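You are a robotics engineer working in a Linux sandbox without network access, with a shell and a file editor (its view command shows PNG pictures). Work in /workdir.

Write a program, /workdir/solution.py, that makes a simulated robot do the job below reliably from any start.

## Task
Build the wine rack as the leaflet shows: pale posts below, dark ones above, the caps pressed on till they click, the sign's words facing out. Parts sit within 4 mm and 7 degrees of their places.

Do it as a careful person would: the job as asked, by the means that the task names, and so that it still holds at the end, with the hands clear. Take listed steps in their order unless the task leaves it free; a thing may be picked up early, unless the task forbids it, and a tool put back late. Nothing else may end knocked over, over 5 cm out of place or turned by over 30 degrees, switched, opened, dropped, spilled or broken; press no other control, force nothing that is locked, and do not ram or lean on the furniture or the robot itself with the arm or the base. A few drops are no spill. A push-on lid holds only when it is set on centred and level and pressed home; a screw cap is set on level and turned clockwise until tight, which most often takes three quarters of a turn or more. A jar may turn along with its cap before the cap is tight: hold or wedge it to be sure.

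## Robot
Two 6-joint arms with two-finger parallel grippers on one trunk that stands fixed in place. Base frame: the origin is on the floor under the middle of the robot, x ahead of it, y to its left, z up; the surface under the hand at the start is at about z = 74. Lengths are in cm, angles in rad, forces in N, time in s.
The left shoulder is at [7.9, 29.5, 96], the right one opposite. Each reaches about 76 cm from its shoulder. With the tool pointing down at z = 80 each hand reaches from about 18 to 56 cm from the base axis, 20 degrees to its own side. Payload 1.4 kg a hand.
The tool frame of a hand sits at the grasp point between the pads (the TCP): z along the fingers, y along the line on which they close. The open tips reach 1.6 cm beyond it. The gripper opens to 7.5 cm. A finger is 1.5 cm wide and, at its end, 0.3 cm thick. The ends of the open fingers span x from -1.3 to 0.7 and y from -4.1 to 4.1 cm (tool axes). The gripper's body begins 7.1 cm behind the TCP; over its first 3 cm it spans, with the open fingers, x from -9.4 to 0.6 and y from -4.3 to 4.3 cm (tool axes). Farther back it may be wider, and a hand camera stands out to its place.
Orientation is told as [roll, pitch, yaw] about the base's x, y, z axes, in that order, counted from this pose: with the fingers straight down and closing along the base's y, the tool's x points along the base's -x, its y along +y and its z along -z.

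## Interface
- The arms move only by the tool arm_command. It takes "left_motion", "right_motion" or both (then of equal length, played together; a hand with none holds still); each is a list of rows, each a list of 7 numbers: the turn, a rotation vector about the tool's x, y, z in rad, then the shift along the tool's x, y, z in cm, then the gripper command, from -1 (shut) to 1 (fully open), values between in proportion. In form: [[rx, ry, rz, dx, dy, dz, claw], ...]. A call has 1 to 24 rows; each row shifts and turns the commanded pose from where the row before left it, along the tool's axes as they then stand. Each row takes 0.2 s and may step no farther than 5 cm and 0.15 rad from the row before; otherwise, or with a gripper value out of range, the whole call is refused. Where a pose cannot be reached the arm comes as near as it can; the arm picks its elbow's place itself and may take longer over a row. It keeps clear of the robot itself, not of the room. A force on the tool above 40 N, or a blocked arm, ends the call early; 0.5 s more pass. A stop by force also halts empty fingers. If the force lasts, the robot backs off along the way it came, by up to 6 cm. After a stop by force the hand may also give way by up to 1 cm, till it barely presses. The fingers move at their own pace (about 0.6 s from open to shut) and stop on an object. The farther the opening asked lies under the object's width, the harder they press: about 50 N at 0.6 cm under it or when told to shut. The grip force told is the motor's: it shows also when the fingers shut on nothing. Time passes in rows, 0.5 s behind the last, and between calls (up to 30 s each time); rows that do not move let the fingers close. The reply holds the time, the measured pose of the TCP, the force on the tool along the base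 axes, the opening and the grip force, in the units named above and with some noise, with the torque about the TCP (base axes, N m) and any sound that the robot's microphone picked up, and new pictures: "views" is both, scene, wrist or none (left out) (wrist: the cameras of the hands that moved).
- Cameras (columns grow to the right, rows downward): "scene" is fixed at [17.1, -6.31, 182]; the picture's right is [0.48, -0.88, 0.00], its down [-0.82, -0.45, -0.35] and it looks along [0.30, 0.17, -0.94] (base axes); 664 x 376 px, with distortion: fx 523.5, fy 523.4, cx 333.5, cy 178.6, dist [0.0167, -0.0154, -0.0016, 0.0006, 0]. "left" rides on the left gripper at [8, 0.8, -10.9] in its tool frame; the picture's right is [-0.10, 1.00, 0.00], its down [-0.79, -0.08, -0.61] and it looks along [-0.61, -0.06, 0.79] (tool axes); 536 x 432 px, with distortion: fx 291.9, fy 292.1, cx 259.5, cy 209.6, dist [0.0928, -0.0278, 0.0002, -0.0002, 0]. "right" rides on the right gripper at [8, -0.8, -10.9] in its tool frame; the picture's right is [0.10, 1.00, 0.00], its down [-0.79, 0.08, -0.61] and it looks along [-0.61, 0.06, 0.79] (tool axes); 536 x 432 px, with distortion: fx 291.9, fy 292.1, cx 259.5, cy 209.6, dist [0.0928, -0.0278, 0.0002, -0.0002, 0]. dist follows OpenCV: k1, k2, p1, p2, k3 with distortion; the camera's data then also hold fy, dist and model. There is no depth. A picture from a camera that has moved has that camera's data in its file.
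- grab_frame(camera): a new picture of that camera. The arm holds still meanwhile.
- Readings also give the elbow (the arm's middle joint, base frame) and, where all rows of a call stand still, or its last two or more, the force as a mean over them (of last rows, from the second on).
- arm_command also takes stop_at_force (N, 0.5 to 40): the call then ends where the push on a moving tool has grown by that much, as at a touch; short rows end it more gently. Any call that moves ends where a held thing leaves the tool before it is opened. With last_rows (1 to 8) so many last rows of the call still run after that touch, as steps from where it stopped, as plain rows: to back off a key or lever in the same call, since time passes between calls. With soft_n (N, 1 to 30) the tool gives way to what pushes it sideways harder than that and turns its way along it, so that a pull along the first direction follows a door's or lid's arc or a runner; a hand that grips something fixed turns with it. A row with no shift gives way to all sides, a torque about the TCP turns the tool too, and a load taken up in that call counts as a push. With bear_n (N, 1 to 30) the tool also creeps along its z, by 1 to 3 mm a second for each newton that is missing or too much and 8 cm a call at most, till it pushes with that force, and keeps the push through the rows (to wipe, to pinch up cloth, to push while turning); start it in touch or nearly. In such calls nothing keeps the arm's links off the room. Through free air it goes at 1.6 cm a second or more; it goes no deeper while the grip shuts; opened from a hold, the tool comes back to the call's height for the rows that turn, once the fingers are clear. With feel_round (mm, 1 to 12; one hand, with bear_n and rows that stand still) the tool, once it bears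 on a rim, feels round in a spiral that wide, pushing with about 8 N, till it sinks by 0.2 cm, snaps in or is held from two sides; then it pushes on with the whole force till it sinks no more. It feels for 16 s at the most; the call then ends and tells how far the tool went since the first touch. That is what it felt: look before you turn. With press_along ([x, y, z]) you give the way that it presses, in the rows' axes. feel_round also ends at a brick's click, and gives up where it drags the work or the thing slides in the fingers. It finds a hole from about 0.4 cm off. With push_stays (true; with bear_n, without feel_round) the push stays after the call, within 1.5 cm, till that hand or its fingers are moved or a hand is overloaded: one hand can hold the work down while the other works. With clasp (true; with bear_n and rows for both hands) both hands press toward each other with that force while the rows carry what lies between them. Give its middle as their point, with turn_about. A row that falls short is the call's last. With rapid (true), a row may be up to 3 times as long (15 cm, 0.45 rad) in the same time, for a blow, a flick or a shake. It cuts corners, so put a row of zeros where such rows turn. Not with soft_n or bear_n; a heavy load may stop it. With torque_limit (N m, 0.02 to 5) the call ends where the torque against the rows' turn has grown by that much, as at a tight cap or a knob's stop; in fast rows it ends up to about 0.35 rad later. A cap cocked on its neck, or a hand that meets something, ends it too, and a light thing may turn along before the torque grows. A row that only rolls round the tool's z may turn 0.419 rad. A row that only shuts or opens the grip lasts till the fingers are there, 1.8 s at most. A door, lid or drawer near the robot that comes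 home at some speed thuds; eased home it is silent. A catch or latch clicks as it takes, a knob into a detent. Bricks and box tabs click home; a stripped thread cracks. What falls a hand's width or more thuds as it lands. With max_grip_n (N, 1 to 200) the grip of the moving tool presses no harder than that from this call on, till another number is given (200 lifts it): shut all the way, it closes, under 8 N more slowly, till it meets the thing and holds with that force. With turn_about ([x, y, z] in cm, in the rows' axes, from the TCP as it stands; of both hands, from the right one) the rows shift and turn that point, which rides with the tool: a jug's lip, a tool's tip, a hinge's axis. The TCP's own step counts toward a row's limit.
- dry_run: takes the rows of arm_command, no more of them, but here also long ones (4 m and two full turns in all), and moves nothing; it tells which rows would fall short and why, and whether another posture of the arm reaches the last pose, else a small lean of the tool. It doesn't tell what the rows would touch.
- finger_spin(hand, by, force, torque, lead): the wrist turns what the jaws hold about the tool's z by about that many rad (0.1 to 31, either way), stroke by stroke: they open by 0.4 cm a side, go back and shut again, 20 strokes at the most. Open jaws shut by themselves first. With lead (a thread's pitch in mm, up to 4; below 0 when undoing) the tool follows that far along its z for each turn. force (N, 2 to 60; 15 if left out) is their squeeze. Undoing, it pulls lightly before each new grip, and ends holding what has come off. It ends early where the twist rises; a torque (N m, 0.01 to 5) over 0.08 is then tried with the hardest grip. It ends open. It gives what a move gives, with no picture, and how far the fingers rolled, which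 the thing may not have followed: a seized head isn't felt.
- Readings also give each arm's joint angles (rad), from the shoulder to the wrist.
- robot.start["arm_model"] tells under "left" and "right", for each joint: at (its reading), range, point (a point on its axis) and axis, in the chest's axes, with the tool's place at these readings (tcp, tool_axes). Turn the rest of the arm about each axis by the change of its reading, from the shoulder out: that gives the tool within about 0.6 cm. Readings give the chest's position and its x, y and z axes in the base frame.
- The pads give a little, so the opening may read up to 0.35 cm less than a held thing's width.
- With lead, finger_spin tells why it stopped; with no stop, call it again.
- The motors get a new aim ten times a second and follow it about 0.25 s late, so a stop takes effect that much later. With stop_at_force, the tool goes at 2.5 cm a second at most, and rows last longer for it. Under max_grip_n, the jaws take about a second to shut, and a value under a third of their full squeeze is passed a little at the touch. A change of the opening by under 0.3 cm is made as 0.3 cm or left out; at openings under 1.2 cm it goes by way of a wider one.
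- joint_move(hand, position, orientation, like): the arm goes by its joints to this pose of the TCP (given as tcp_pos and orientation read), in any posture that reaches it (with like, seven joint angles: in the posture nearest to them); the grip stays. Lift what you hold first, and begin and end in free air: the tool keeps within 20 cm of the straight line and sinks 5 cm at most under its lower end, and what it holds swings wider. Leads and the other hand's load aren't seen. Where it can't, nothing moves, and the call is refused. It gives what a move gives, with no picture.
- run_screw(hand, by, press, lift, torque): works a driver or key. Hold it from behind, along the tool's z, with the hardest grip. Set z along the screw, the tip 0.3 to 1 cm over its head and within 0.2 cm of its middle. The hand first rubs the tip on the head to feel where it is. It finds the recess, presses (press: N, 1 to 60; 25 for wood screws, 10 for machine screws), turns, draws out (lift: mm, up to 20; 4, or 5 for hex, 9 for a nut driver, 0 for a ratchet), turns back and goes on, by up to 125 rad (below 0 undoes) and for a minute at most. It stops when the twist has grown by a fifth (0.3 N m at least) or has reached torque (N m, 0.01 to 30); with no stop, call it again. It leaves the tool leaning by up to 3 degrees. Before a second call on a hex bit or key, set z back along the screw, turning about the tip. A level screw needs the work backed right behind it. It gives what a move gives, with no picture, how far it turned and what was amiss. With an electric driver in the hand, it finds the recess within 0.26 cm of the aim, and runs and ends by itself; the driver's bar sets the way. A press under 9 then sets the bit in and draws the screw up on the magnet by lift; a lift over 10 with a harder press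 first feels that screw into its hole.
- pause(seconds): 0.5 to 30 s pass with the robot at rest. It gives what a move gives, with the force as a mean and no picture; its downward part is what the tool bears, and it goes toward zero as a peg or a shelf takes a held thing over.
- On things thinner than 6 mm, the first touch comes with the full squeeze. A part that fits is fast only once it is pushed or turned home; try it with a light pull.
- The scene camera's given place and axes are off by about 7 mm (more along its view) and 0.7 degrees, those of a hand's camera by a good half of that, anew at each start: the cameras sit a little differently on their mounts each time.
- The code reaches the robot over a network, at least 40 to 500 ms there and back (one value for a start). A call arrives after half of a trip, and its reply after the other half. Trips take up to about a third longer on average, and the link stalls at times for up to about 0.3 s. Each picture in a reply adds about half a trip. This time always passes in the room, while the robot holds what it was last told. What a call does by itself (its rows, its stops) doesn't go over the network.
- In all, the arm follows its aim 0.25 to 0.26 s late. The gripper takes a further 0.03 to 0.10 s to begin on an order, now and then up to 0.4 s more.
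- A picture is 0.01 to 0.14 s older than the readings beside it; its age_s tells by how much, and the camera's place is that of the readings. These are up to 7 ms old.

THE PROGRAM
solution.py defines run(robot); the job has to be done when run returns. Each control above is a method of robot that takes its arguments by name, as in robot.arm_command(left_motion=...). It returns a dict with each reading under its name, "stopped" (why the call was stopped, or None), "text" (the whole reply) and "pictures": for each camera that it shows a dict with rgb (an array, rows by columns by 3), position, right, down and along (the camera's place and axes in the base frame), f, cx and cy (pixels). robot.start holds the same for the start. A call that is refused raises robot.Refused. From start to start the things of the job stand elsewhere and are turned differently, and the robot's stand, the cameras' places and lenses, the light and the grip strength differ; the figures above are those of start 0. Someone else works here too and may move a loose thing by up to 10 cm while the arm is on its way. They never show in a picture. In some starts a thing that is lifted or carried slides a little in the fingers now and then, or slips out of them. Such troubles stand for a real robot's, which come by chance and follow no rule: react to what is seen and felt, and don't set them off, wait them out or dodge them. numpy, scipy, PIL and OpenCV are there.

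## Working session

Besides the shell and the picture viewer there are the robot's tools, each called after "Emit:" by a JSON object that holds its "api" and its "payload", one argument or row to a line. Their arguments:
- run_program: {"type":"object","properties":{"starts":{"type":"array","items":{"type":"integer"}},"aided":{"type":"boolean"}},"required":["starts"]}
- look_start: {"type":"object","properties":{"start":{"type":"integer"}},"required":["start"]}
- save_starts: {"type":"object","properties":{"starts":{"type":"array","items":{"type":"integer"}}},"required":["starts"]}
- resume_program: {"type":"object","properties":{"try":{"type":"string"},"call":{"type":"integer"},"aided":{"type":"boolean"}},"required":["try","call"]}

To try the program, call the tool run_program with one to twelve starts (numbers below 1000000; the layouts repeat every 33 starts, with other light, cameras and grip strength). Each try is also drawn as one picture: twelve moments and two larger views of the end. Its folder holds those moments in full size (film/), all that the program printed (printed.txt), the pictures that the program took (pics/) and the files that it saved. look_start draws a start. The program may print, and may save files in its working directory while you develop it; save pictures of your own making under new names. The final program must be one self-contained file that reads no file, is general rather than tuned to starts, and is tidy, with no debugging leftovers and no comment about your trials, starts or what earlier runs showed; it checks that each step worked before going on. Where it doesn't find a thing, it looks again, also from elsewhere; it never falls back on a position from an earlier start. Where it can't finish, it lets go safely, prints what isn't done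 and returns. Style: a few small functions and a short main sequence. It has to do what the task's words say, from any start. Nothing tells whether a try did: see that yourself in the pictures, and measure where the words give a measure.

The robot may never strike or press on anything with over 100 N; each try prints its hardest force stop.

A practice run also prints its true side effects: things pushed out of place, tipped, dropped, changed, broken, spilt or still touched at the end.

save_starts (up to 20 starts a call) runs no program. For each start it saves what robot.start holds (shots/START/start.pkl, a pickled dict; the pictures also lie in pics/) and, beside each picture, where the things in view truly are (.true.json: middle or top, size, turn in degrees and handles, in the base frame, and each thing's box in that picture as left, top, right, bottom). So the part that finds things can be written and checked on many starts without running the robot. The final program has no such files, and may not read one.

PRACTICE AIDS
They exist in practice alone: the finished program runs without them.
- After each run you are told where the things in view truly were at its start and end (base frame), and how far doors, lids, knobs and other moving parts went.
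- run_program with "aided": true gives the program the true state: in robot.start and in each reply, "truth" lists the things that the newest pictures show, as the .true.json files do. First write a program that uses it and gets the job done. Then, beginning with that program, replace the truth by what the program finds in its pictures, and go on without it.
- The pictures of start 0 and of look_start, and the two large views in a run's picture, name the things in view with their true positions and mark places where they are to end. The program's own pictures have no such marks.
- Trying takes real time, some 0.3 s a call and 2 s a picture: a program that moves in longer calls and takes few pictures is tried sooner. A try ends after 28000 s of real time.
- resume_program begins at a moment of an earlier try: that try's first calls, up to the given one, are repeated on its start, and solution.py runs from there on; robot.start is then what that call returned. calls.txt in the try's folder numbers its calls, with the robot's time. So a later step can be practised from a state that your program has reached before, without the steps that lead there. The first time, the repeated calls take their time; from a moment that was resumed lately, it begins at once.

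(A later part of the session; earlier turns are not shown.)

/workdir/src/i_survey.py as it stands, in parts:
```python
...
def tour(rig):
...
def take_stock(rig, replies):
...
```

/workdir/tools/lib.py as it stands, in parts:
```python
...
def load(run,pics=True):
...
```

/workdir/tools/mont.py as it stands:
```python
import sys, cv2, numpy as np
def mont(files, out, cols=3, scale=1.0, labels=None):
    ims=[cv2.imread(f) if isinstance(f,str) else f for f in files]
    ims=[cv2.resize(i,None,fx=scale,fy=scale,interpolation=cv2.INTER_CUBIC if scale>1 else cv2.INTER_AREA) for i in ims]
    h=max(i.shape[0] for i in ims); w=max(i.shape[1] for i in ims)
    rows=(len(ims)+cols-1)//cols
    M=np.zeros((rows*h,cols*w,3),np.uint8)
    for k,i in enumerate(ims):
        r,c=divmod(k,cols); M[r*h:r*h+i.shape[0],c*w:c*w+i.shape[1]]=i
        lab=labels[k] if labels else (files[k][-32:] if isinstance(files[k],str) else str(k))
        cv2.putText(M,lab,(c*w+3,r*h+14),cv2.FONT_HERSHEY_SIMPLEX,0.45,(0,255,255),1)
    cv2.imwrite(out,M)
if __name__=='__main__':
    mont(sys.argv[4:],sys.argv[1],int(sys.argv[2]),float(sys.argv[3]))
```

```bash
cd /workdir; cat src/k_skills.py
```

```text
# ---------------------------------------------------------------- picking up and setting down

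IN_HAND = np.array([0.25, 0.02, 0.25, 0.006, 0.04, 0.006])  # doubt about a held part, in the tool's axes
SEATED = np.array([0.05, 0.05, 0.03, 0.003, 0.003, 0.003])


class Seat:
    """Where a part belongs: on one or two of the corners' dowels at a level, or in the slot."""

    def __init__(self, rig, kind, corners=(), level=0):
        self.rig, self.kind, self.corners, self.level = rig, kind, corners, level
        self.part, self.wanted, self.clicked = None, None, False

    def posts(self):
        return [self.rig.posts.get((corner, self.level - 1)) for corner in self.corners]

    def local(self):
        if not self.corners:
            return shift(0, SLOT, BOARD)
        feet = np.array([apply(post.T, (0, 0, POST)) if post else (*corner, BOARD + self.level * (RAIL + POST))
                         for corner, post in zip(self.corners, self.posts())])
        if self.kind != "rail":
            return shift(*feet[0]) @ shift(z=RAIL)
        return flat(*feet.mean(0), np.arctan2(*(feet[1] - feet[0])[1::-1]))

    def pose(self):
        return self.rig.base.world() @ self.local()

    def holds(self, part):
        """Whether a part is down in this seat."""
        miss = min((offsets(part, self, self.pose() @ turn) for turn in HANDLING[self.kind].turns), key=lambda m: norm(m).max())
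        upright = part.world()[2, 2] > 0.99
        return upright and norm(miss[:, :2]).max() < 0.65 and np.abs(miss[:, 2]).max() < 0.42

    def receive(self, part):
        """Enters a part as sitting here."""
        turn = min(HANDLING[self.kind].turns, key=lambda turn: abs(wrap(heading(self.pose() @ turn) - heading(part.world()))))
        part.parent, part.T, self.part = self.rig.base, self.local() @ turn, part
        self.rig.scene.doubt(part, SEATED)
        for post in self.posts():
            (post or self.rig.base).under.append(part)
        if "post" in self.kind:
            self.rig.posts[self.corners[0], self.level] = part

    def marks(self):
        """The points of the part, in its own frame, that have to meet the seat."""
        half = {"rail": SPAN, "sign": 3.5}.get(self.kind, 0.0)
        return np.array([(-half, 0, 0), (half, 0, 0)])

    def entry(self, end):
        """The part's poses, from its seat, right over it, just caught, and on the way in."""
        depth = HANDLING[self.kind].depth
        if self.kind != "sign":
            return [shift(z=depth + 0.4), shift(z=depth - 1.35)]
        # the slot has no lead-in: one corner goes first, and then along the slot to its end
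        return [shift(end * x, 0, depth + z) @ pose(turn=(0, end * tilt, 0)) @ shift(-end * 3.5)
                for x, z, tilt in ((2.7, 0.35, 0.17), (2.7, -1.05, 0.17), (4.0, -0.65, 0.17), (4.0, -0.7, 0))]


class Spot:
    """A place on the table."""

    def __init__(self, T):
        self.T = T

    def pose(self):
        return self.T


def park(rig, arm):
    rig.move(arm, arm.parked, 0.0)


def make_room(rig, arm, postures):
    """Parks the other arm if it is near any of these postures."""
    other = rig.other(arm)
    if Space(arm, [], [], other.coarse(other.q)).gaps(*arm.spheres(postures)).min() < 7:
        park(rig, other)


def check(rig, part, tally):
    if not is_seen(tally, part):
        mislay(rig, part)
        raise Trouble(f"the {part.kind} is not where it was")


def close_in(rig, arm, part, hold):
    """Takes a close look at a part and brings the open fingers to this pose on it."""
    for _ in range(3):
        rig.scene.loosen(part, 0.3 * RESTING)
        check(rig, part, rig.look(arm))
        T = part.world() @ hold
        if norm(twist(inv(T) @ arm.world())[:2]) < 1.3:
            break
        rig.glide(arm, T @ shift(z=-BACK), learn=0.7)
    rig.glide(arm, T @ shift(z=-BACK + 0.5), T @ shift(z=-BACK + 1.3), learn=0.9)
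    rig.glide(arm, T)


def pick(rig, arm, part, way, G, q):
    handling = HANDLING[part.kind]
    rig.move(arm, arm.solve(part.world() @ way @ G @ shift(z=-BACK), q)[0], handling.opening)
    close_in(rig, arm, part, way @ G)
    rig.set_fingers(0.0, arm)
    log("gripped", part.kind, arm.gap, twist(inv(part.world() @ way @ G) @ arm.world()))  # dev
    if abs(arm.gap - handling.width + 0.1) > 0.35:
        mislay(rig, part)
        raise Trouble(f"the grip on the {part.kind} failed")
    arm.load, arm.grip.T, part.parent, part.T = part, np.eye(4), arm.grip, inv(G)
    rig.scene.doubt(arm.grip, IN_HAND)
    rig.scene.doubt(part, np.zeros(6))
    rig.glide(arm, shift(z=3.5) @ arm.world(), learn=0.7)


def tool_at(arm, T):
    """The tool's pose that holds its load at this pose."""
    return T @ inv(arm.grip.T @ arm.load.T)


def offsets(part, seat, T):
    """By how much the part's marks miss those of a part at this pose."""
    return apply(part.world(), seat.marks()) - apply(T, seat.marks())


def let_go(rig, arm):
    rig.set_fingers(HANDLING[arm.load.kind].opening, arm)
    arm.load = None
    rig.withdraw(arm, back=6.5)


def catch(rig, arm, seat, turn):
    """Lines the load up over its seat by the pictures of both hands, and tries till it goes a little way on."""
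    part = arm.load
    over, caught, *onward = min(map(seat.entry, (-1, 1)), key=lambda entry: stances(
        rig.workspace(arm), part.kind, seat.pose() @ np.array(entry) @ turn, 1, inv(part.T)[None])[0].max())

    def hover(aside, within):
        T = seat.pose() @ aside @ over @ turn
        rig.hover(arm, tool_at(arm, T), apply(T, seat.marks()), within)
    hover(shift(z=0.5), 1.0)
    for attempt in range(10):
        aside = flat(0, 0, 0, 2.4 * attempt) @ shift(0.07 * np.sqrt(max(0, attempt - 1))) @ flat(0, 0, 0, -2.4 * attempt)
        for _ in range(3 if attempt % 3 == 0 else 1):
            before = offsets(part, seat, seat.pose() @ turn)
            if attempt % 3 == 0:
                rig.scene.loosen(arm.grip, 0.4 * IN_HAND)
                tally = rig.look(*rig.arms)
                log("look: change", offsets(part, seat, seat.pose() @ turn) - before, "share", share(tally, part), "grip", twist(arm.grip.T))  # dev
            change = np.abs(offsets(part, seat, seat.pose() @ turn) - before).max()
            hover(aside, 0.07)
            if change < 0.12:
                break
        T = seat.pose() @ aside @ caught @ turn
        log("hover", offsets(part, seat, T))  # dev
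        rig.glide(arm, tool_at(arm, T), pace=0.4)
        rig.scene.drift(arm, 0.3)
        log("PROBE", part.kind, attempt, offsets(part, seat, T), twist(aside)[:2])  # dev
        if offsets(part, seat, T)[:, 2].max() < 0.5 * (over[2, 3] - caught[2, 3]) - 0.15:
            return rig.glide(arm, *(tool_at(arm, seat.pose() @ step @ turn) for step in onward + [shift(z=-0.1)]), pace=0.6)
    raise Trouble(f"the {part.kind} does not go on")


def put_on(rig, arm, seat, turn, q):
    part, depth = arm.load, HANDLING[arm.load.kind].depth
    for post in seat.posts():
        (post or rig.base).under.append(part)
    over, reached = arm.solve(np.array([tool_at(arm, shift(z=depth + z) @ seat.pose() @ turn) for z in (2.2, 1.7, 1.2)]), q)
    rig.move(arm, over[np.argmax(reached & np.isfinite(arm.strain(over)) | [False, False, True])])
    watcher = rig.other(arm)
    rig.move(watcher, viewpoint(rig, watcher, apply(shift(z=depth) @ seat.pose(), seat.marks()), heading(arm.world())), 0.0)
    for attempt in range(3):
        catch(rig, arm, seat, turn)
        log("down", offsets(part, seat, seat.pose() @ turn), arm.force)  # dev
        for force in (18, 25, 33) if part.kind == "cap" else (3,):
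            rig.press(arm, force)
            log("push", force, offsets(part, seat, seat.pose() @ turn), arm.force, rig.sounds)  # dev
            if "snap" in rig.sounds or "click" in rig.sounds:
                seat.clicked = True
                break
        rig.scene.loosen(arm.grip, IN_HAND)
        rig.scene.drift(arm, 1.0)
        tally = rig.look(*rig.arms)
        miss = offsets(part, seat, seat.pose() @ turn)
        log("SEATED?", miss, "share", share(tally, part), "grip", twist(arm.grip.T))  # dev
        if seat.clicked or seat.holds(part) and part.kind != "cap":
            seat.receive(part)
            return let_go(rig, arm)
        rig.withdraw(arm, up=max(0.5, depth + 0.8 - miss[:, 2].min()))
    raise Trouble(f"the {part.kind} does not go on")


def put_down(rig, arm, spot, turn, q):
    part, T = arm.load, spot.T @ turn
    rig.move(arm, arm.solve(tool_at(arm, shift(z=3) @ T), q)[0])
    rig.look(arm)
    rig.hover(arm, tool_at(arm, shift(z=0.8) @ T), T[None, :3, 3], 0.3)
    rig.glide(arm, tool_at(arm, shift(z=-0.3) @ T), pace=0.5)
    set_down(rig, part, flat(*part.world()[:2, 3], T[2, 3], heading(part.world())), 0.4)
    let_go(rig, arm)
    check(rig, part, rig.look(arm))


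def carry(rig, part, goal, taking, leaving):
    """Takes a part to a seat or a spot with the best arm and grasp."""
    costs = taking.cost + leaving.cost
    choice = np.unravel_index(costs.argmin(), costs.shape)
    arm, handling = rig.arms[choice[0]], HANDLING[part.kind]
    G, (way, q_take), (turn, q_leave) = handling.grasps[choice[1]], taking.of(choice), leaving.of(choice)
    log("CARRY", part.kind, part.world()[:3, 3], "to", goal.pose()[:3, 3], arm.side, "grasp", choice[1], "way", taking.best[choice], "cost", taking.cost[choice], leaving.cost[choice])  # dev
    make_room(rig, arm, np.linspace(q_take, q_leave, 7))
    pick(rig, arm, part, way, G, q_take)
    (put_on if isinstance(goal, Seat) else put_down)(rig, arm, goal, turn, q_leave)


def loose(rig, kind):
    return [part for part in rig.scene.parts if part.kind == kind and part.parent is None]


def stage(rig, part, spots, onward=None, among=None):
    """Carries a part to the best of the first few spots from which it can later be taken on, if there is one."""
    taking, options = Grips(rig, part, part.T, True), []
    for T in spots if np.isfinite(taking.cost).any() else []:
        now = Grips(rig, part, T, False)
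        later = Grips(rig, part, T, False, among) if among else now
        cost = (taking.cost + now.cost).min() + (later.cost + (onward or later).cost).min()
        options += [(cost, T, now)] if np.isfinite(cost) else []
        if len(options) == 4:
            break
    if options:
        _, T, now = min(options, key=lambda option: option[0])
        carry(rig, part, Spot(T), taking, now)
    return bool(options)


def bring(rig, seat):
    """Brings a part to its seat, or else to a spot from which it can be brought there."""
    parts = sorted(loose(rig, seat.kind), key=lambda part: part.T[0, 3])[:1 if seat.kind == "rail" else 4]
    if not parts:
        raise Trouble(f"no {seat.kind} is to be seen")
    for part in filter(seat.holds, loose(rig, seat.kind) if seat.kind != "cap" else []):
        return seat.receive(part)
    takings = {part: Grips(rig, part, part.T, True) for part in parts}
    leaving = Grips(rig, parts[0], seat.pose(), False)
    part = min(parts, key=lambda part: (takings[part].cost + leaving.cost).min() + 5 * (part is not seat.wanted))
    if np.isfinite(takings[part].cost + leaving.cost).any():
        return carry(rig, part, seat, takings[part], leaving)
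    part = min(parts, key=lambda part: takings[part].cost.min())
    if not stage(rig, part, thinned(free_spots(rig, part), (32, (part.T[1, 3] + seat.pose()[1, 3]) / 2), 30), leaving):
        raise Trouble(f"there is no way to bring the {part.kind} to its seat")
```

```bash
cd /workdir; cat src/l_arrange.py src/m_recover.py src/z_main.py; cat dev/wrap.py; cat tools/fake.py tools/build.py tools/brief.sh tools/mklayout.py
```

```text
# ---------------------------------------------------------------- sliding the base into reach

RIM_POINTS = np.array([(x, y, 1) for x in np.linspace(-16, 16, 17) for y in np.linspace(-9.85, 9.85, 11)
                       if abs(x) == 16 or abs(y) == 9.85])


def slide(start, end, count):
    """Poses on the straight way from one pose on the table to another."""
    step, turn = end[:3, 3] - start[:3, 3], wrap(heading(end) - heading(start))
    return np.array([shift(*t * step) @ start @ flat(0, 0, 0, t * turn) for t in np.linspace(0, 1, count)])


def in_the_way(rig, goals):
    """For each goal of the base, the things that it would meet on its way there."""
    others = [part for part in rig.scene.parts if part is not rig.base and part.parent is None]
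    swept = np.array([apply(slide(rig.base.T, goal, 7), RIM_POINTS) for goal in goals])
    gaps = np.array([Space(None, [], [part]).gaps(swept).min(-1) for part in others])
    met = (gaps < np.minimum(gaps[..., :1] - 0.1, 2.2)).any(-1)
    return [list(itertools.compress(others, column)) for column in met.T]


def fetching_costs(rig, kind):
    """For each arm and grasp, what it costs to get a part of this kind into the hand, if need be by way of the table."""
    parts = sorted(loose(rig, kind), key=lambda part: part.T[0, 3])[:3]
    direct = np.min([Grips(rig, part, part.T, True).cost for part in parts] or [np.zeros((2, 1))], 0)
    return HANDLING[kind].costs / 2 + np.minimum(direct - direct.min(), {"sign": 8, "rail": 4}.get(kind, 0.5))


def best_place(rig):
    """The pose of the base at which all seats are well in reach, for the least shifting of things."""
    front, T = rig.edges[0], rig.base.T
    goals = [flat(x, y, T[2, 3], heading(T) + turn) for x in np.arange(30, 47, 2) for y in np.arange(-12, 16, 3)
             for turn in np.radians([0, -12, 12, -25, 25, -40, 40])]
    goals = np.array([T] + [goal for goal in goals if apply(goal, RIM_POINTS)[:, 0].min() > front - 1])
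    costs = np.array([sum({"cap": 1.5, "rail": 4}.get(part.kind, np.inf) for part in met) for met in in_the_way(rig, goals)])
    costs[1:] += 2 + norm(apply(goals[1:], RIM_POINTS) - apply(T, RIM_POINTS)).max(1) / 6
    costs += np.maximum(0, 23 - apply(goals, RIM_POINTS)[..., 0].min(1)) / 2
    seats = sorted(sum(rig.steps, []), key=lambda seat: (len(seat.corners) == 1, -seat.level if seat.corners else -1.5))
    fetching = {kind: fetching_costs(rig, kind) for kind in {seat.kind for seat in seats}}
    for i, seat in enumerate(seats):
        kept = np.argsort(costs)[:min(np.isfinite(costs).sum(), max(16, 600 >> i))]
        goals, costs, handling = goals[kept], costs[kept], HANDLING[seat.kind]
        if not len(goals):
            raise Trouble("there is no room to build the rack in")
        poses = (goals[:, None] @ seat.local() @ handling.turns[::1 + (len(handling.turns) > 2)]).reshape(-1, 4, 4)
        costs += 2 * np.min([stances(Space(arm, TRUNK + rig.fixed, []), seat.kind, poses, handling.depth + 2.8)[0] + extra[:, None]
                             for arm, extra in zip(rig.arms, fetching[seat.kind])], (0, 1)).reshape(len(goals), -1).min(1)
    log("BASE", T[:2, 3], np.degrees(heading(T)), "to", goals[costs.argmin()][:2, 3], np.degrees(heading(goals[costs.argmin()])), costs.min())  # dev
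    return goals[costs.argmin()]


def dowel_holds(rig, way):
    """For each arm the tool's pose on the base, and its joint angles, to take the base by two dowels along a way."""
    handling, choices = HANDLING["dowel"], []
    holds = np.array([shift(*corner) @ turn for corner in CORNERS for turn in handling.turns])
    for arm in rig.arms:
        costs, q = stances(rig.workspace(arm), "dowel", way[0] @ holds, 1)
        costs += stances(rig.workspace(arm, rig.base), "dowel", way[-1] @ holds, 1)[0] + handling.costs[:, None]
        costs += np.abs(apply(way[0], holds[:, :3, 3])[:, 1] - arm.pivots[0, 1]) / 30
        order = np.argsort(costs, None)[:np.isfinite(costs).sum()]
        choices.append([(costs[g, h], holds[h] @ handling.grasps[g], q[g, h]) for g, h in zip(*np.unravel_index(order, costs.shape))])
    left, right = rig.arms
    for ours, theirs in sorted(itertools.product(*choices), key=lambda pair: pair[0][0] + pair[1][0]):
        (_, hold, q), (_, other_hold, other_q) = ours, theirs
        if norm(hold[:2, 3] - other_hold[:2, 3]) > 20 and Space(left, [], [], right.coarse(other_q)).gaps(*left.spheres(q)).min() > 4:
            return [(left, hold, q), (right, other_hold, other_q)]
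    raise Trouble("the base cannot be taken by both hands")


def drag(rig, goal):
    """Pinches two dowels and slides the base toward a pose."""
    base = rig.base
    holds = dowel_holds(rig, [base.T, goal])
    make_room(rig, rig.arms[0], np.linspace(rig.arms[0].q, holds[0][2], 5))
    for arm, hold, q in holds:
        rig.move(arm, arm.solve(base.T @ hold @ shift(z=-BACK), q)[0], HANDLING["dowel"].opening + 1)
    for arm, hold, _ in holds:
        close_in(rig, arm, base, hold)
    rig.set_fingers(0.0, *rig.arms)
    log("pinched", [arm.gap for arm in rig.arms])  # dev
    if min(arm.gap for arm in rig.arms) < 0.4:
        raise Trouble("a hand missed its dowel")
    aim, start = goal, base.T
    for _ in range(4):
        way = slide(start, aim, int(norm(apply(aim, RIM_POINTS) - apply(start, RIM_POINTS)).max() / 1.0) + 2)[1:]
        rig.play({arm: arm.led(arm.reach(way @ hold)) for arm, hold, _ in holds}, rest=2)
        (a, b), (u, v) = np.swapaxes([(arm.world()[:3, 3], hold[:3, 3]) for arm, hold, _ in holds], 0, 1)
        yaw = np.arctan2(*(b - a)[1::-1]) - np.arctan2(*(v - u)[1::-1])
        base.T = flat(*(a + b)[:2] / 2, base.T[2, 3], yaw) @ shift(*-(u + v)[:2] / 2)
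        log("dragged", base.T[:2, 3], np.degrees(heading(base.T)), [(arm.force, arm.gap) for arm in rig.arms])  # dev
        if norm(apply(goal, RIM_POINTS) - apply(base.T, RIM_POINTS)).max() < 1:
            break
        start, aim = aim, aim @ inv(base.T) @ goal
    rig.relax(*rig.arms)
    rig.set_fingers(HANDLING["dowel"].opening + 1, *rig.arms)
    set_down(rig, base, base.T, 0.7)
    for arm in rig.arms:
        rig.withdraw(arm, back=6)
    check(rig, base, rig.look(*rig.arms))


def finished(rig, T):
    """The parts of the rack up to its top rails, with the base at this pose."""
    return [Part("base", T)] + [Part(seat.kind, T @ seat.local()) for seat in sum(rig.steps[:-1], [])]


def arrange(rig):
    """Clears the base's way and slides it to where the whole rack can be reached."""
    goal = best_place(rig)
    way = [Part("base", T) for T in slide(rig.base.T, goal, 4)]
    for part in in_the_way(rig, [goal])[0]:
        spots = thinned(free_spots(rig, part, way), (30, part.T[1, 3]), 30)
        if not stage(rig, part, spots, among=rig.scene.parts + finished(rig, goal)):
            raise Trouble(f"a {part.kind} cannot be taken out of the way")
    for _ in range(3):
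        if norm(apply(goal, RIM_POINTS) - apply(rig.base.T, RIM_POINTS)).max() > 1.6:
            drag(rig, goal)


def deal_caps(rig):
    """Gives each corner its cap, and brings out those that the finished rack would keep from the hand that needs them."""
    caps, seats, rack = loose(rig, "cap"), rig.steps[-1], finished(rig, rig.base.T)
    if not caps:
        return
    takings = [Grips(rig, cap, cap.T, True, rack) for cap in caps]
    leavings = [Grips(rig, caps[0], seat.pose(), False, rack) for seat in seats]
    costs = np.array([[min((taking.cost + leaving.cost).min(), 20) for leaving in leavings] for taking in takings])
    for i, j in zip(*linear_sum_assignment(costs)):
        seats[j].wanted = caps[i]
        if costs[i, j] > 6:
            spots = thinned(free_spots(rig, caps[i]), (30, rig.arms[leavings[j].cost.min(1).argmin()].pivots[0, 1] / 1.5), 30)
            stage(rig, caps[i], spots, leavings[j], rack + loose(rig, "cap"))
# ---------------------------------------------------------------- getting over trouble


def search(rig):
    """Looks for the missing parts from two sides, around where they last were and then all over the table."""
    front, right, _ = rig.edges
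    around = [part.T[:2, 3] for part in rig.missing if part.T[0, 3]]
    for x, y in around + [(front + dx, right + dy) for dy in (14, 36, 62, 90) for dx in (10, 30)]:
        if not rig.missing:
            return
        points = np.array([(x + dx, y + dy, TABLE + 2) for dx in (-9, 0, 9) for dy in (-9, 0, 9)])
        arm, views = min(rig.arms, key=lambda arm: abs(arm.pivots[0, 1] - y)), []
        park(rig, rig.other(arm))
        for _ in range(3):
            rig.move(arm, viewpoint(rig, arm, points, unlike=[view.T for view in views]), 0.0)
            rig.look(arm)
            views += rig.seen
            if len(views) > 1:
                find_missing(rig, views)
            if not rig.missing:
                return


def set_aside(rig, arm):
    """Puts what a hand holds on a free spot."""
    part, space = arm.load, rig.workspace(arm)
    spots = np.array(thinned(free_spots(rig, part), (34, arm.pivots[0, 1] / 2), 40))
    turns = HANDLING[part.kind].turns
    costs, q = stances(space, part.kind, (spots[:, None] @ turns).reshape(-1, 4, 4), 3, inv(part.T)[None])
    if not np.isfinite(costs.min()):
        raise Trouble(f"there is no room to put the {part.kind} down")
    best = costs[0].argmin()
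    make_room(rig, arm, np.linspace(arm.q, q[0, best], 7))
    put_down(rig, arm, Spot(spots[best // len(turns)]), turns[best % len(turns)], q[0, best])


def free_hands(rig):
    """Empties both hands and draws them back from the parts."""
    rig.relax(*rig.arms)
    for arm in rig.arms:
        part = arm.load
        for below in rig.scene.parts:
            below.under = [other for other in below.under if other is not part]
        if part and arm.gap < 0.3:
            arm.load = None
            mislay(rig, part)
        elif part:
            if rig.space(arm).gaps(*rig.space(arm).body(arm.q)).min() < 0.1:
                rig.withdraw(arm, up=HANDLING[part.kind].depth + 1)
            set_aside(rig, arm)
        elif arm.gap > arm.opening + 0.3 or rig.workspace(arm).gaps(*arm.spheres(arm.q)).min() < 1:
            rig.set_fingers(min(7.5, max(arm.opening, arm.gap + 1.6)), arm)
            rig.withdraw(arm, back=6.5)


def persist(rig, step, *things):
    """Does a step; after trouble it frees the hands, finds what got lost and does the step anew."""
    for attempt in range(6):
        try:
            if attempt:
                free_hands(rig)
                search(rig)
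            return step(rig, *things)
        except Trouble as trouble:
            log("TROUBLE", trouble)  # dev
            last = trouble
    raise last
# ---------------------------------------------------------------- the job


def leaflet(rig):
    """The seats in the leaflet's order, step by step."""
    steps = [[Seat(rig, "sign")]]
    for level, kind in enumerate(("pale post", "dark post", "cap")):
        steps.append([Seat(rig, "rail", ((-SPAN, y), (SPAN, y)), level) for y in ROWS])
        steps.append([Seat(rig, kind, (corner,), level) for corner in CORNERS])
    return steps


def build(rig):
    if not rig.steps:
        take_stock(rig, tour(rig))
        rig.steps = leaflet(rig)
        persist(rig, arrange)
    for step in rig.steps:
        if step[0].kind == "rail":
            persist(rig, deal_caps)
        for seat in sorted(step, key=lambda seat: -norm(seat.pose()[:2, 3] - (6, -20))):
            for _ in range(3):
                if seat.part is None:
                    checkpoint(rig)  # dev
                    persist(rig, bring, seat)
    for arm in rig.arms:
        park(rig, arm)
    rig.look(*rig.arms)  # dev


def run(robot):
    robot = Recorder(robot)  # dev
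    rig = Rig(robot)
    rig = resumed(RESUME) if RESUME else rig  # dev
    try:
        build(rig)
    except Trouble as trouble:
        print("Not done:", trouble)
# ---------------------------------------------------------------- development only
import pickle as _pickle, time as _time, traceback as _tb


class Recorder:
    def __init__(s, robot):
        s.robot, s.start, s.Refused, s.n, s.truth = robot, robot.start, robot.Refused, 0, {}
        s.out = open("log.pkl", "wb")
        s.save("start", {}, robot.start)

    def save(s, name, kw, reply):
        d = {k: v for k, v in reply.items() if k != "pictures"}
        d["pics"] = {}
        for c, p in (reply.get("pictures") or {}).items():
            f = f"my{s.n:03d}_{c}.png"
            cv2.imwrite(f, p["rgb"][..., ::-1])
            d["pics"][c] = {**{k: v for k, v in p.items() if k != "rgb"}, "file": f}
        s.last = reply
        _pickle.dump((s.n, name, kw, d), s.out)
        s.out.flush()
        s.n += 1

    def __getattr__(s, name):
        def call(**kw):
            reply = getattr(s.robot, name)(**kw)
            s.save(name, kw, reply)
            return reply
        return call


np.set_printoptions(precision=2, suppress=True, linewidth=200)
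_REC = []
_old_init = Recorder.__init__
def _init(s, robot):
    _old_init(s, robot); _REC.append(s)
Recorder.__init__ = _init


def log(*a):
    def f(x):
        return f"{x:.2f}" if isinstance(x, float) else str(x).replace("\n", "").replace("np.float64", "")
    with open("mylog.txt", "a") as o:
        o.write((f"[{_REC[0].n - 1} {_REC[0].last['time']:.0f}s] " if _REC else "") + " ".join(map(f, a)) + "\n")


def snap(rig, tally):
    n = _REC[0].n - 1
    for v in rig.seen:
        im = np.clip(v.rgb[..., ::-1] * 1.25, 0, 255).astype(np.uint8)
        e = getattr(v, "edges", None)
        if e is not None:
            for q, d, g in zip(e.place()[0], e.misses()[0], e.good):
                cv2.circle(im, tuple(np.round(q).astype(int).tolist()), 1, (255, 0, 0) if not g else (0, 255, 0) if abs(d) < 1.5 else (0, 0, 255), -1)
        cv2.imwrite(f"fit{n:03d}_{v.camera.parent.side}.jpg", im)
    with open("est.pkl", "ab") as o:
        _pickle.dump((n, [(p.kind, p.world(), "loose" if p.parent is None else "seated" if p.parent is rig.base else "held", tally.get(p)) for p in rig.scene.parts],
                      [(a.errors.copy(), a.camera.T.copy(), a.bias.copy()) for a in rig.arms]), o)


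class _Pickler(_pickle.Pickler):
    def persistent_id(s, obj):
        if isinstance(obj, Recorder): return ("robot", "")
        if isinstance(obj, type) and globals().get(obj.__name__) is obj and obj.__module__ == __name__: return ("class", obj.__name__)
        if isinstance(obj, Shape): return ("shape", next(k for k, v in SHAPES.items() if v is obj))


class _Unpickler(_pickle.Unpickler):
    def persistent_load(s, pid):
        return _REC[0] if pid[0] == "robot" else globals()[pid[1]] if pid[0] == "class" else SHAPES[pid[1]]


def checkpoint(rig):
    keep = rig.seen, rig.reply
    rig.seen, rig.reply = [], {k: v for k, v in rig.reply.items() if k != "pictures"}
    with open(f"state{_REC[0].n - 1:04d}.pkl", "wb") as o:
        _Pickler(o).dump(rig)
    rig.seen, rig.reply = keep
    log("checkpoint")


def resumed(path):
    rig = _Unpickler(open(path, "rb")).load()
    _REC[0].n = int(path[-8:-4]) + 1
    return rig


def guarded(f):
    def run(robot):
        try:
            f(robot)
        except Exception:
            log(_tb.format_exc().replace("\n", " | "))
            print("CRASH", _tb.format_exc().splitlines()[-1])
    return run
# planning test with a perfect robot and perfect perception
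import sys; sys.path.insert(0,'/workdir/tools')
from lib import *
import lib,types
class Fake(Rig):
    def play(self,paths,rest=1,**o):
        for arm,path in paths.items():
            self.rows=getattr(self,'rows',0)+len(arm.rows(path)[0])+rest+3
            arm.aim=arm.q=path[-1]
            arm.gap=arm.opening if arm.opening>0 else self.width or .8
        self.sounds='click' if any(a.load and a.load.kind=='cap' for a in self.arms) else ''
    def look(self,*a,**k): return {p:np.array([100,90]) for p in self.scene.parts}
def make(s):
    D=pickle.load(open(f'/workdir/view/layout{s}.pkl','rb')); rig=Fake(types.SimpleNamespace(start=start(s))); rig.width=0
    for k,T in D['parts']: set_down(rig,rig.base if k=='base' else Part(k,T),flat(*T[:2,3],74 if k=='base' else T[2,3],heading(T)),.1)
    rig.edges=D['edges']; rig.fixed=room(rig.edges)
    for arm,(x,y,z,yaw,lean) in zip(rig.arms,TOUR[-1]): arm.aim=arm.q=arm.solve(pointing((x,y,z),*np.radians([yaw,lean])))[0]; arm.opening=arm.gap=0
    return rig
if __name__=='__main__':
    verbose='-v' in sys.argv
    def lg(*a):
        if verbose and a[0] in('CARRY','viewpoint','move','BASE','vp') or a[0]=='BASE' or a[0]=='TROUBLE' and str(a[1]) not in seen and not seen.add(str(a[1])): print(*[f'{x:.1f}' if isinstance(x,float) else x for x in a])
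        if a[0]=='CARRY': rig.width=HANDLING[a[1]].width; carries.append(a[1][0]+a[5][0].upper()+'%.0f'%(a[-1]+a[-2]))
    lib.log=lg; lib.FRICTION*=0; lib.STIFFNESS*=1e6; lib.checkpoint=lambda r:None; lib.take_stock=lambda *a:None; lib.tour=lambda r:None
    for s in [int(a) for a in sys.argv[1:] if a[0]!='-']:
        rig=make(s); t=time.time(); carries=[]; seen=set()
        try: build(rig); r='ok'
        except Trouble as e:
            r=str(e); pickle.dump([(p.kind,p.world(),p.parent is None) for p in rig.scene.parts],open(f'/workdir/view/fail{s}.pkl','wb'))
            seat=next((x for st in rig.steps for x in st if x.part is None),None)
            for seat in [x for st in rig.steps for x in st if x.part is None and x.kind==seat.kind and x.level==seat.level] if loose(rig,seat.kind) else []:
                print('  seat',seat.pose()[:3,3],Grips(rig,loose(rig,seat.kind)[0],seat.pose(),False).cost.min(1))
            for p in loose(rig,seat.kind): print('  part',p.T[:3,3],'%.0f'%np.degrees(heading(p.T)),Grips(rig,p,p.T,True).cost.min(1),len(free_spots(rig,p)),rig.edges[0].round())
        print(s,r,len(carries),' '.join(carries),'%.0fs'%(time.time()-t),'sim %.0fs'%(rig.rows*.2 if hasattr(rig,'rows') else 0),flush=True)
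import sys,glob
# build.py            -> final solution.py from src/ (lines ending in "# dev" dropped)
# build.py dev [x.py] -> src/ + dev/wrap.py (+ x.py)
dev=len(sys.argv)>1
parts=[open(f).read().rstrip('\n')+'\n' for f in sorted(glob.glob('/workdir/src/*.py'))]
if dev: parts+=[open('/workdir/dev/wrap.py').read()]+[open('/workdir/'+f).read() for f in sys.argv[1:] if f.endswith('.py')]
if dev: parts.append('run = guarded(run)\nRESUME = %r\n'%next(('/workdir/'+f for f in sys.argv[1:] if f.endswith('.pkl')),None))
else: parts=[''.join(l for l in p.splitlines(True) if not l.rstrip().endswith('# dev')) for p in parts]
out='/workdir/solution.py'
open(out,'w').write('\n\n'.join(parts))
compile(open(out).read(),out,'exec'); print('built',sum(p.count('\n') for p in parts),'lines')
#!/bin/bash
# brief.sh run [pattern] : key lines of mylog
grep -E "${2:-CARRY|PROBE|SEATED|TROUBLE|CRASH|Traceback|BASE}" /workdir/runs/$1/mylog.txt | sed -E 's/ +/ /g; s/\[ /[/g; s/ \]/]/g; s/ grasp / g/; s/ way / w/; s/ cost.*//; s/ grip \[.*//' | cut -c1-${3:-130}
import sys; sys.path.insert(0,'/workdir/tools')
from lib import *
import lib,types
lib.log=lambda *a:None
for run in sys.argv[1:]:
    L=load(run); s=int(run.split('start')[1])%33; rig=Rig(types.SimpleNamespace(start=L[0])); take_stock(rig,[d for d in L[1:22] if d['pictures']][:6])
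    print(s,[p.kind for p in rig.missing])
    pickle.dump(dict(parts=[(p.kind,p.T) for p in rig.scene.parts],edges=rig.edges),open(f'/workdir/view/layout{s}.pkl','wb'))
```

```bash
cd /workdir; ls shots | wc -l; ls shots/5 shots/5/pics; python3 - <<'E'
import json,glob,collections
for s in range(33):
    names=set()
    for f in glob.glob(f'shots/{s}/pics/*.true.json'):
        d=json.load(open(f))
        items=d if isinstance(d,list) else d.get('things',d)
        for t in items: names.add(t['name'] if isinstance(t,dict) else t)
    print(s,len(names),end=' | ')
print(names)
E
cat dev/survey.py | head -40; cat tools/lib.py; ls runs
```

```text
33
shots/5:
pics
start.pkl

shots/5/pics:
000_left.json
000_left.png
000_left.true.json
000_right.json
000_right.png
000_right.true.json
000_scene.json
000_scene.png
000_scene.true.json
0 5 | 1 5 | 2 5 | 3 5 | 4 5 | 5 5 | 6 5 | 7 5 | 8 5 | 9 5 | 10 5 | 11 5 | 12 5 | 13 5 | 14 5 | 15 5 | 16 6 | 17 5 | 18 5 | 19 5 | 20 5 | 21 5 | 22 5 | 23 5 | 24 5 | 25 5 | 26 5 | 27 5 | 28 5 | 29 5 | 30 5 | 31 5 | 32 5 | {'slate sign', 'dark post', 'pale post', 'scalloped rail', 'rack base'}
def run(robot):
    robot = Recorder(robot)
    L, R = arms = [Arm(s, robot.start) for s in ("left", "right")]
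    r = np.radians
    TOUR = [((34, 20, 98, -15, 5), (30, -30, 98, 0, -5)),
            ((38, 16, 98, -60, 15), (40, -32, 98, 0, 20)),
            ((32, 30, 99, -30, -3), (44, -28, 98, 50, 5)),
            ((30, 46, 98, 0, -5), (34, -4, 98, 15, 5)),
            ((40, 46, 98, 0, 20), (38, -2, 98, 60, 15)),
            ((42, 38, 98, 75, 10), (40, -14, 98, -45, 10))]
    for stop in TOUR:
        rows = {}
        for arm, (x, y, z, yaw, lean) in zip(arms, stop):
            q, ok = arm.solve(pointing((x, y, z), r(yaw), r(lean)))
            if not ok:
                print("unreachable", arm.side, x, y)
            arm.opening = 0.0
            rows[arm.side + "_motion"] = arm.rows([q])[0]
            arm.aim = q
        n = max(map(len, rows.values())) + 1
        rows = {k: v + [[0] * 6 + [-1]] * (n - len(v)) for k, v in rows.items()}
        for i in range(0, n, 24):
            reply = robot.arm_command(**{k: v[i:i + 24] for k, v in rows.items()}, views="wrist" if i + 24 >= n else "none")
            if reply["stopped"]:
                print("STOP", reply["stopped"])
                return
    L.read(reply); R.read(reply)
    rows = {}
    for arm, y in zip(arms, (48, -40)):
        q, ok = arm.solve(pointing((24, y, 99), r(np.sign(y) * 30), 0))
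        rows[arm.side + "_motion"] = arm.rows([q])[0][:24]
    n = max(map(len, rows.values()))
    robot.arm_command(**{k: v + [[0] * 6 + [-1]] * (n - len(v)) for k, v in rows.items()})
    robot.grab_frame(camera="scene")
import glob,pickle,sys,os,time,json
for _f in sorted(glob.glob('/workdir/src/*.py')): exec(compile(open(_f).read(),_f,'exec'))
def log(*a): print(*a)
sys.path.insert(0,'/workdir/tools')
from mont import mont
np.set_printoptions(precision=2,suppress=True,linewidth=170)
def load(run,pics=True):
    d=f'/workdir/runs/{run}'; L=[]
    with open(d+'/log.pkl','rb') as f:
        while True:
            try: n,name,kw,r=pickle.load(f)
            except EOFError: break
            r['pictures']={c:{**p,'rgb':cv2.imread(d+'/'+p['file'])[...,::-1].copy()} for c,p in r['pics'].items()} if pics else {}
            r.update(n=n,call=name,kw=kw); L.append(r)
    return L
def start(s): return pickle.load(open(f'/workdir/shots/{s}/start.pkl','rb'))
def draw(v,z=1,gain=1.3):
    im=cv2.resize(np.clip(v.rgb[...,::-1]*gain,0,255).astype(np.uint8),None,fx=z,fy=z,interpolation=cv2.INTER_CUBIC)
    e=getattr(v,'edges',None)
    if e is not None:
        px=e.place()[0]; m=e.misses()[0]
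        for q,d,g in zip(px,m,e.good): cv2.circle(im,tuple(np.round((q+.5)*z-.5).astype(int).tolist()),1,(255,0,0) if not g else (0,255,0) if abs(d)<1 else (0,0,255),-1)
    return im
KIND={'rack base':'base','scalloped rail':'rail','pale post':'pale post','dark post':'dark post','slate sign':'sign','brass cap':'cap'}
def truths(L):
    T={}
    for d in L:
        for t in d.get('truth') or []:
            if t['name'] in KIND: T[(t['name'],tuple(np.round(t['centre'][:2])))]=(KIND[t['name']],flat(*t['centre'][:2],t['foot_top_z'][0],np.radians(t['yaw'])))
    return list(T.values())
003_start0
004_start0
005_start0
006_start0
006_start1
007_start1
008_start0
008_start12
008_start13
008_start15
008_start2
008_start23
008_start29
008_start3
008_start30
008_start32
008_start4
008_start7
009_start0
010_start0
011_start10
011_start25
011_start32
011_start4
012_start10
013_start10
013_start4
014_start10
014_start25
014_start32
014_start4
015_start10
015_start25
015_start32
015_start4
016_start10
016_start25
016_start32
016_start4
017_start0
017_start10
017_start25
017_start3
```

```bash
cd /workdir; cat tools/edit.py; cat > dev/only_survey.py <<'E'
def build(rig):
    take_stock(rig, tour(rig))
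    print("missing", [p.kind for p in rig.missing])
    _pickle.dump(dict(parts=[(p.kind, p.T) for p in rig.scene.parts], edges=rig.edges, errors=[a.errors for a in rig.arms]), open("layout.pkl", "wb"))
E
python3 tools/build.py dev dev/only_survey.py
```

```text
def sub(f,a,b):
    p='/workdir/src/'+f; s=open(p).read(); assert a in s,(f,a); open(p,'w').write(s.replace(a,b))
def cut(f,a,b,new):
    p='/workdir/src/'+f; s=open(p).read(); i=s.index(a); j=s.index(b,i) if b else len(s); open(p,'w').write(s[:i]+new+s[j:])
built 1826 lines
```

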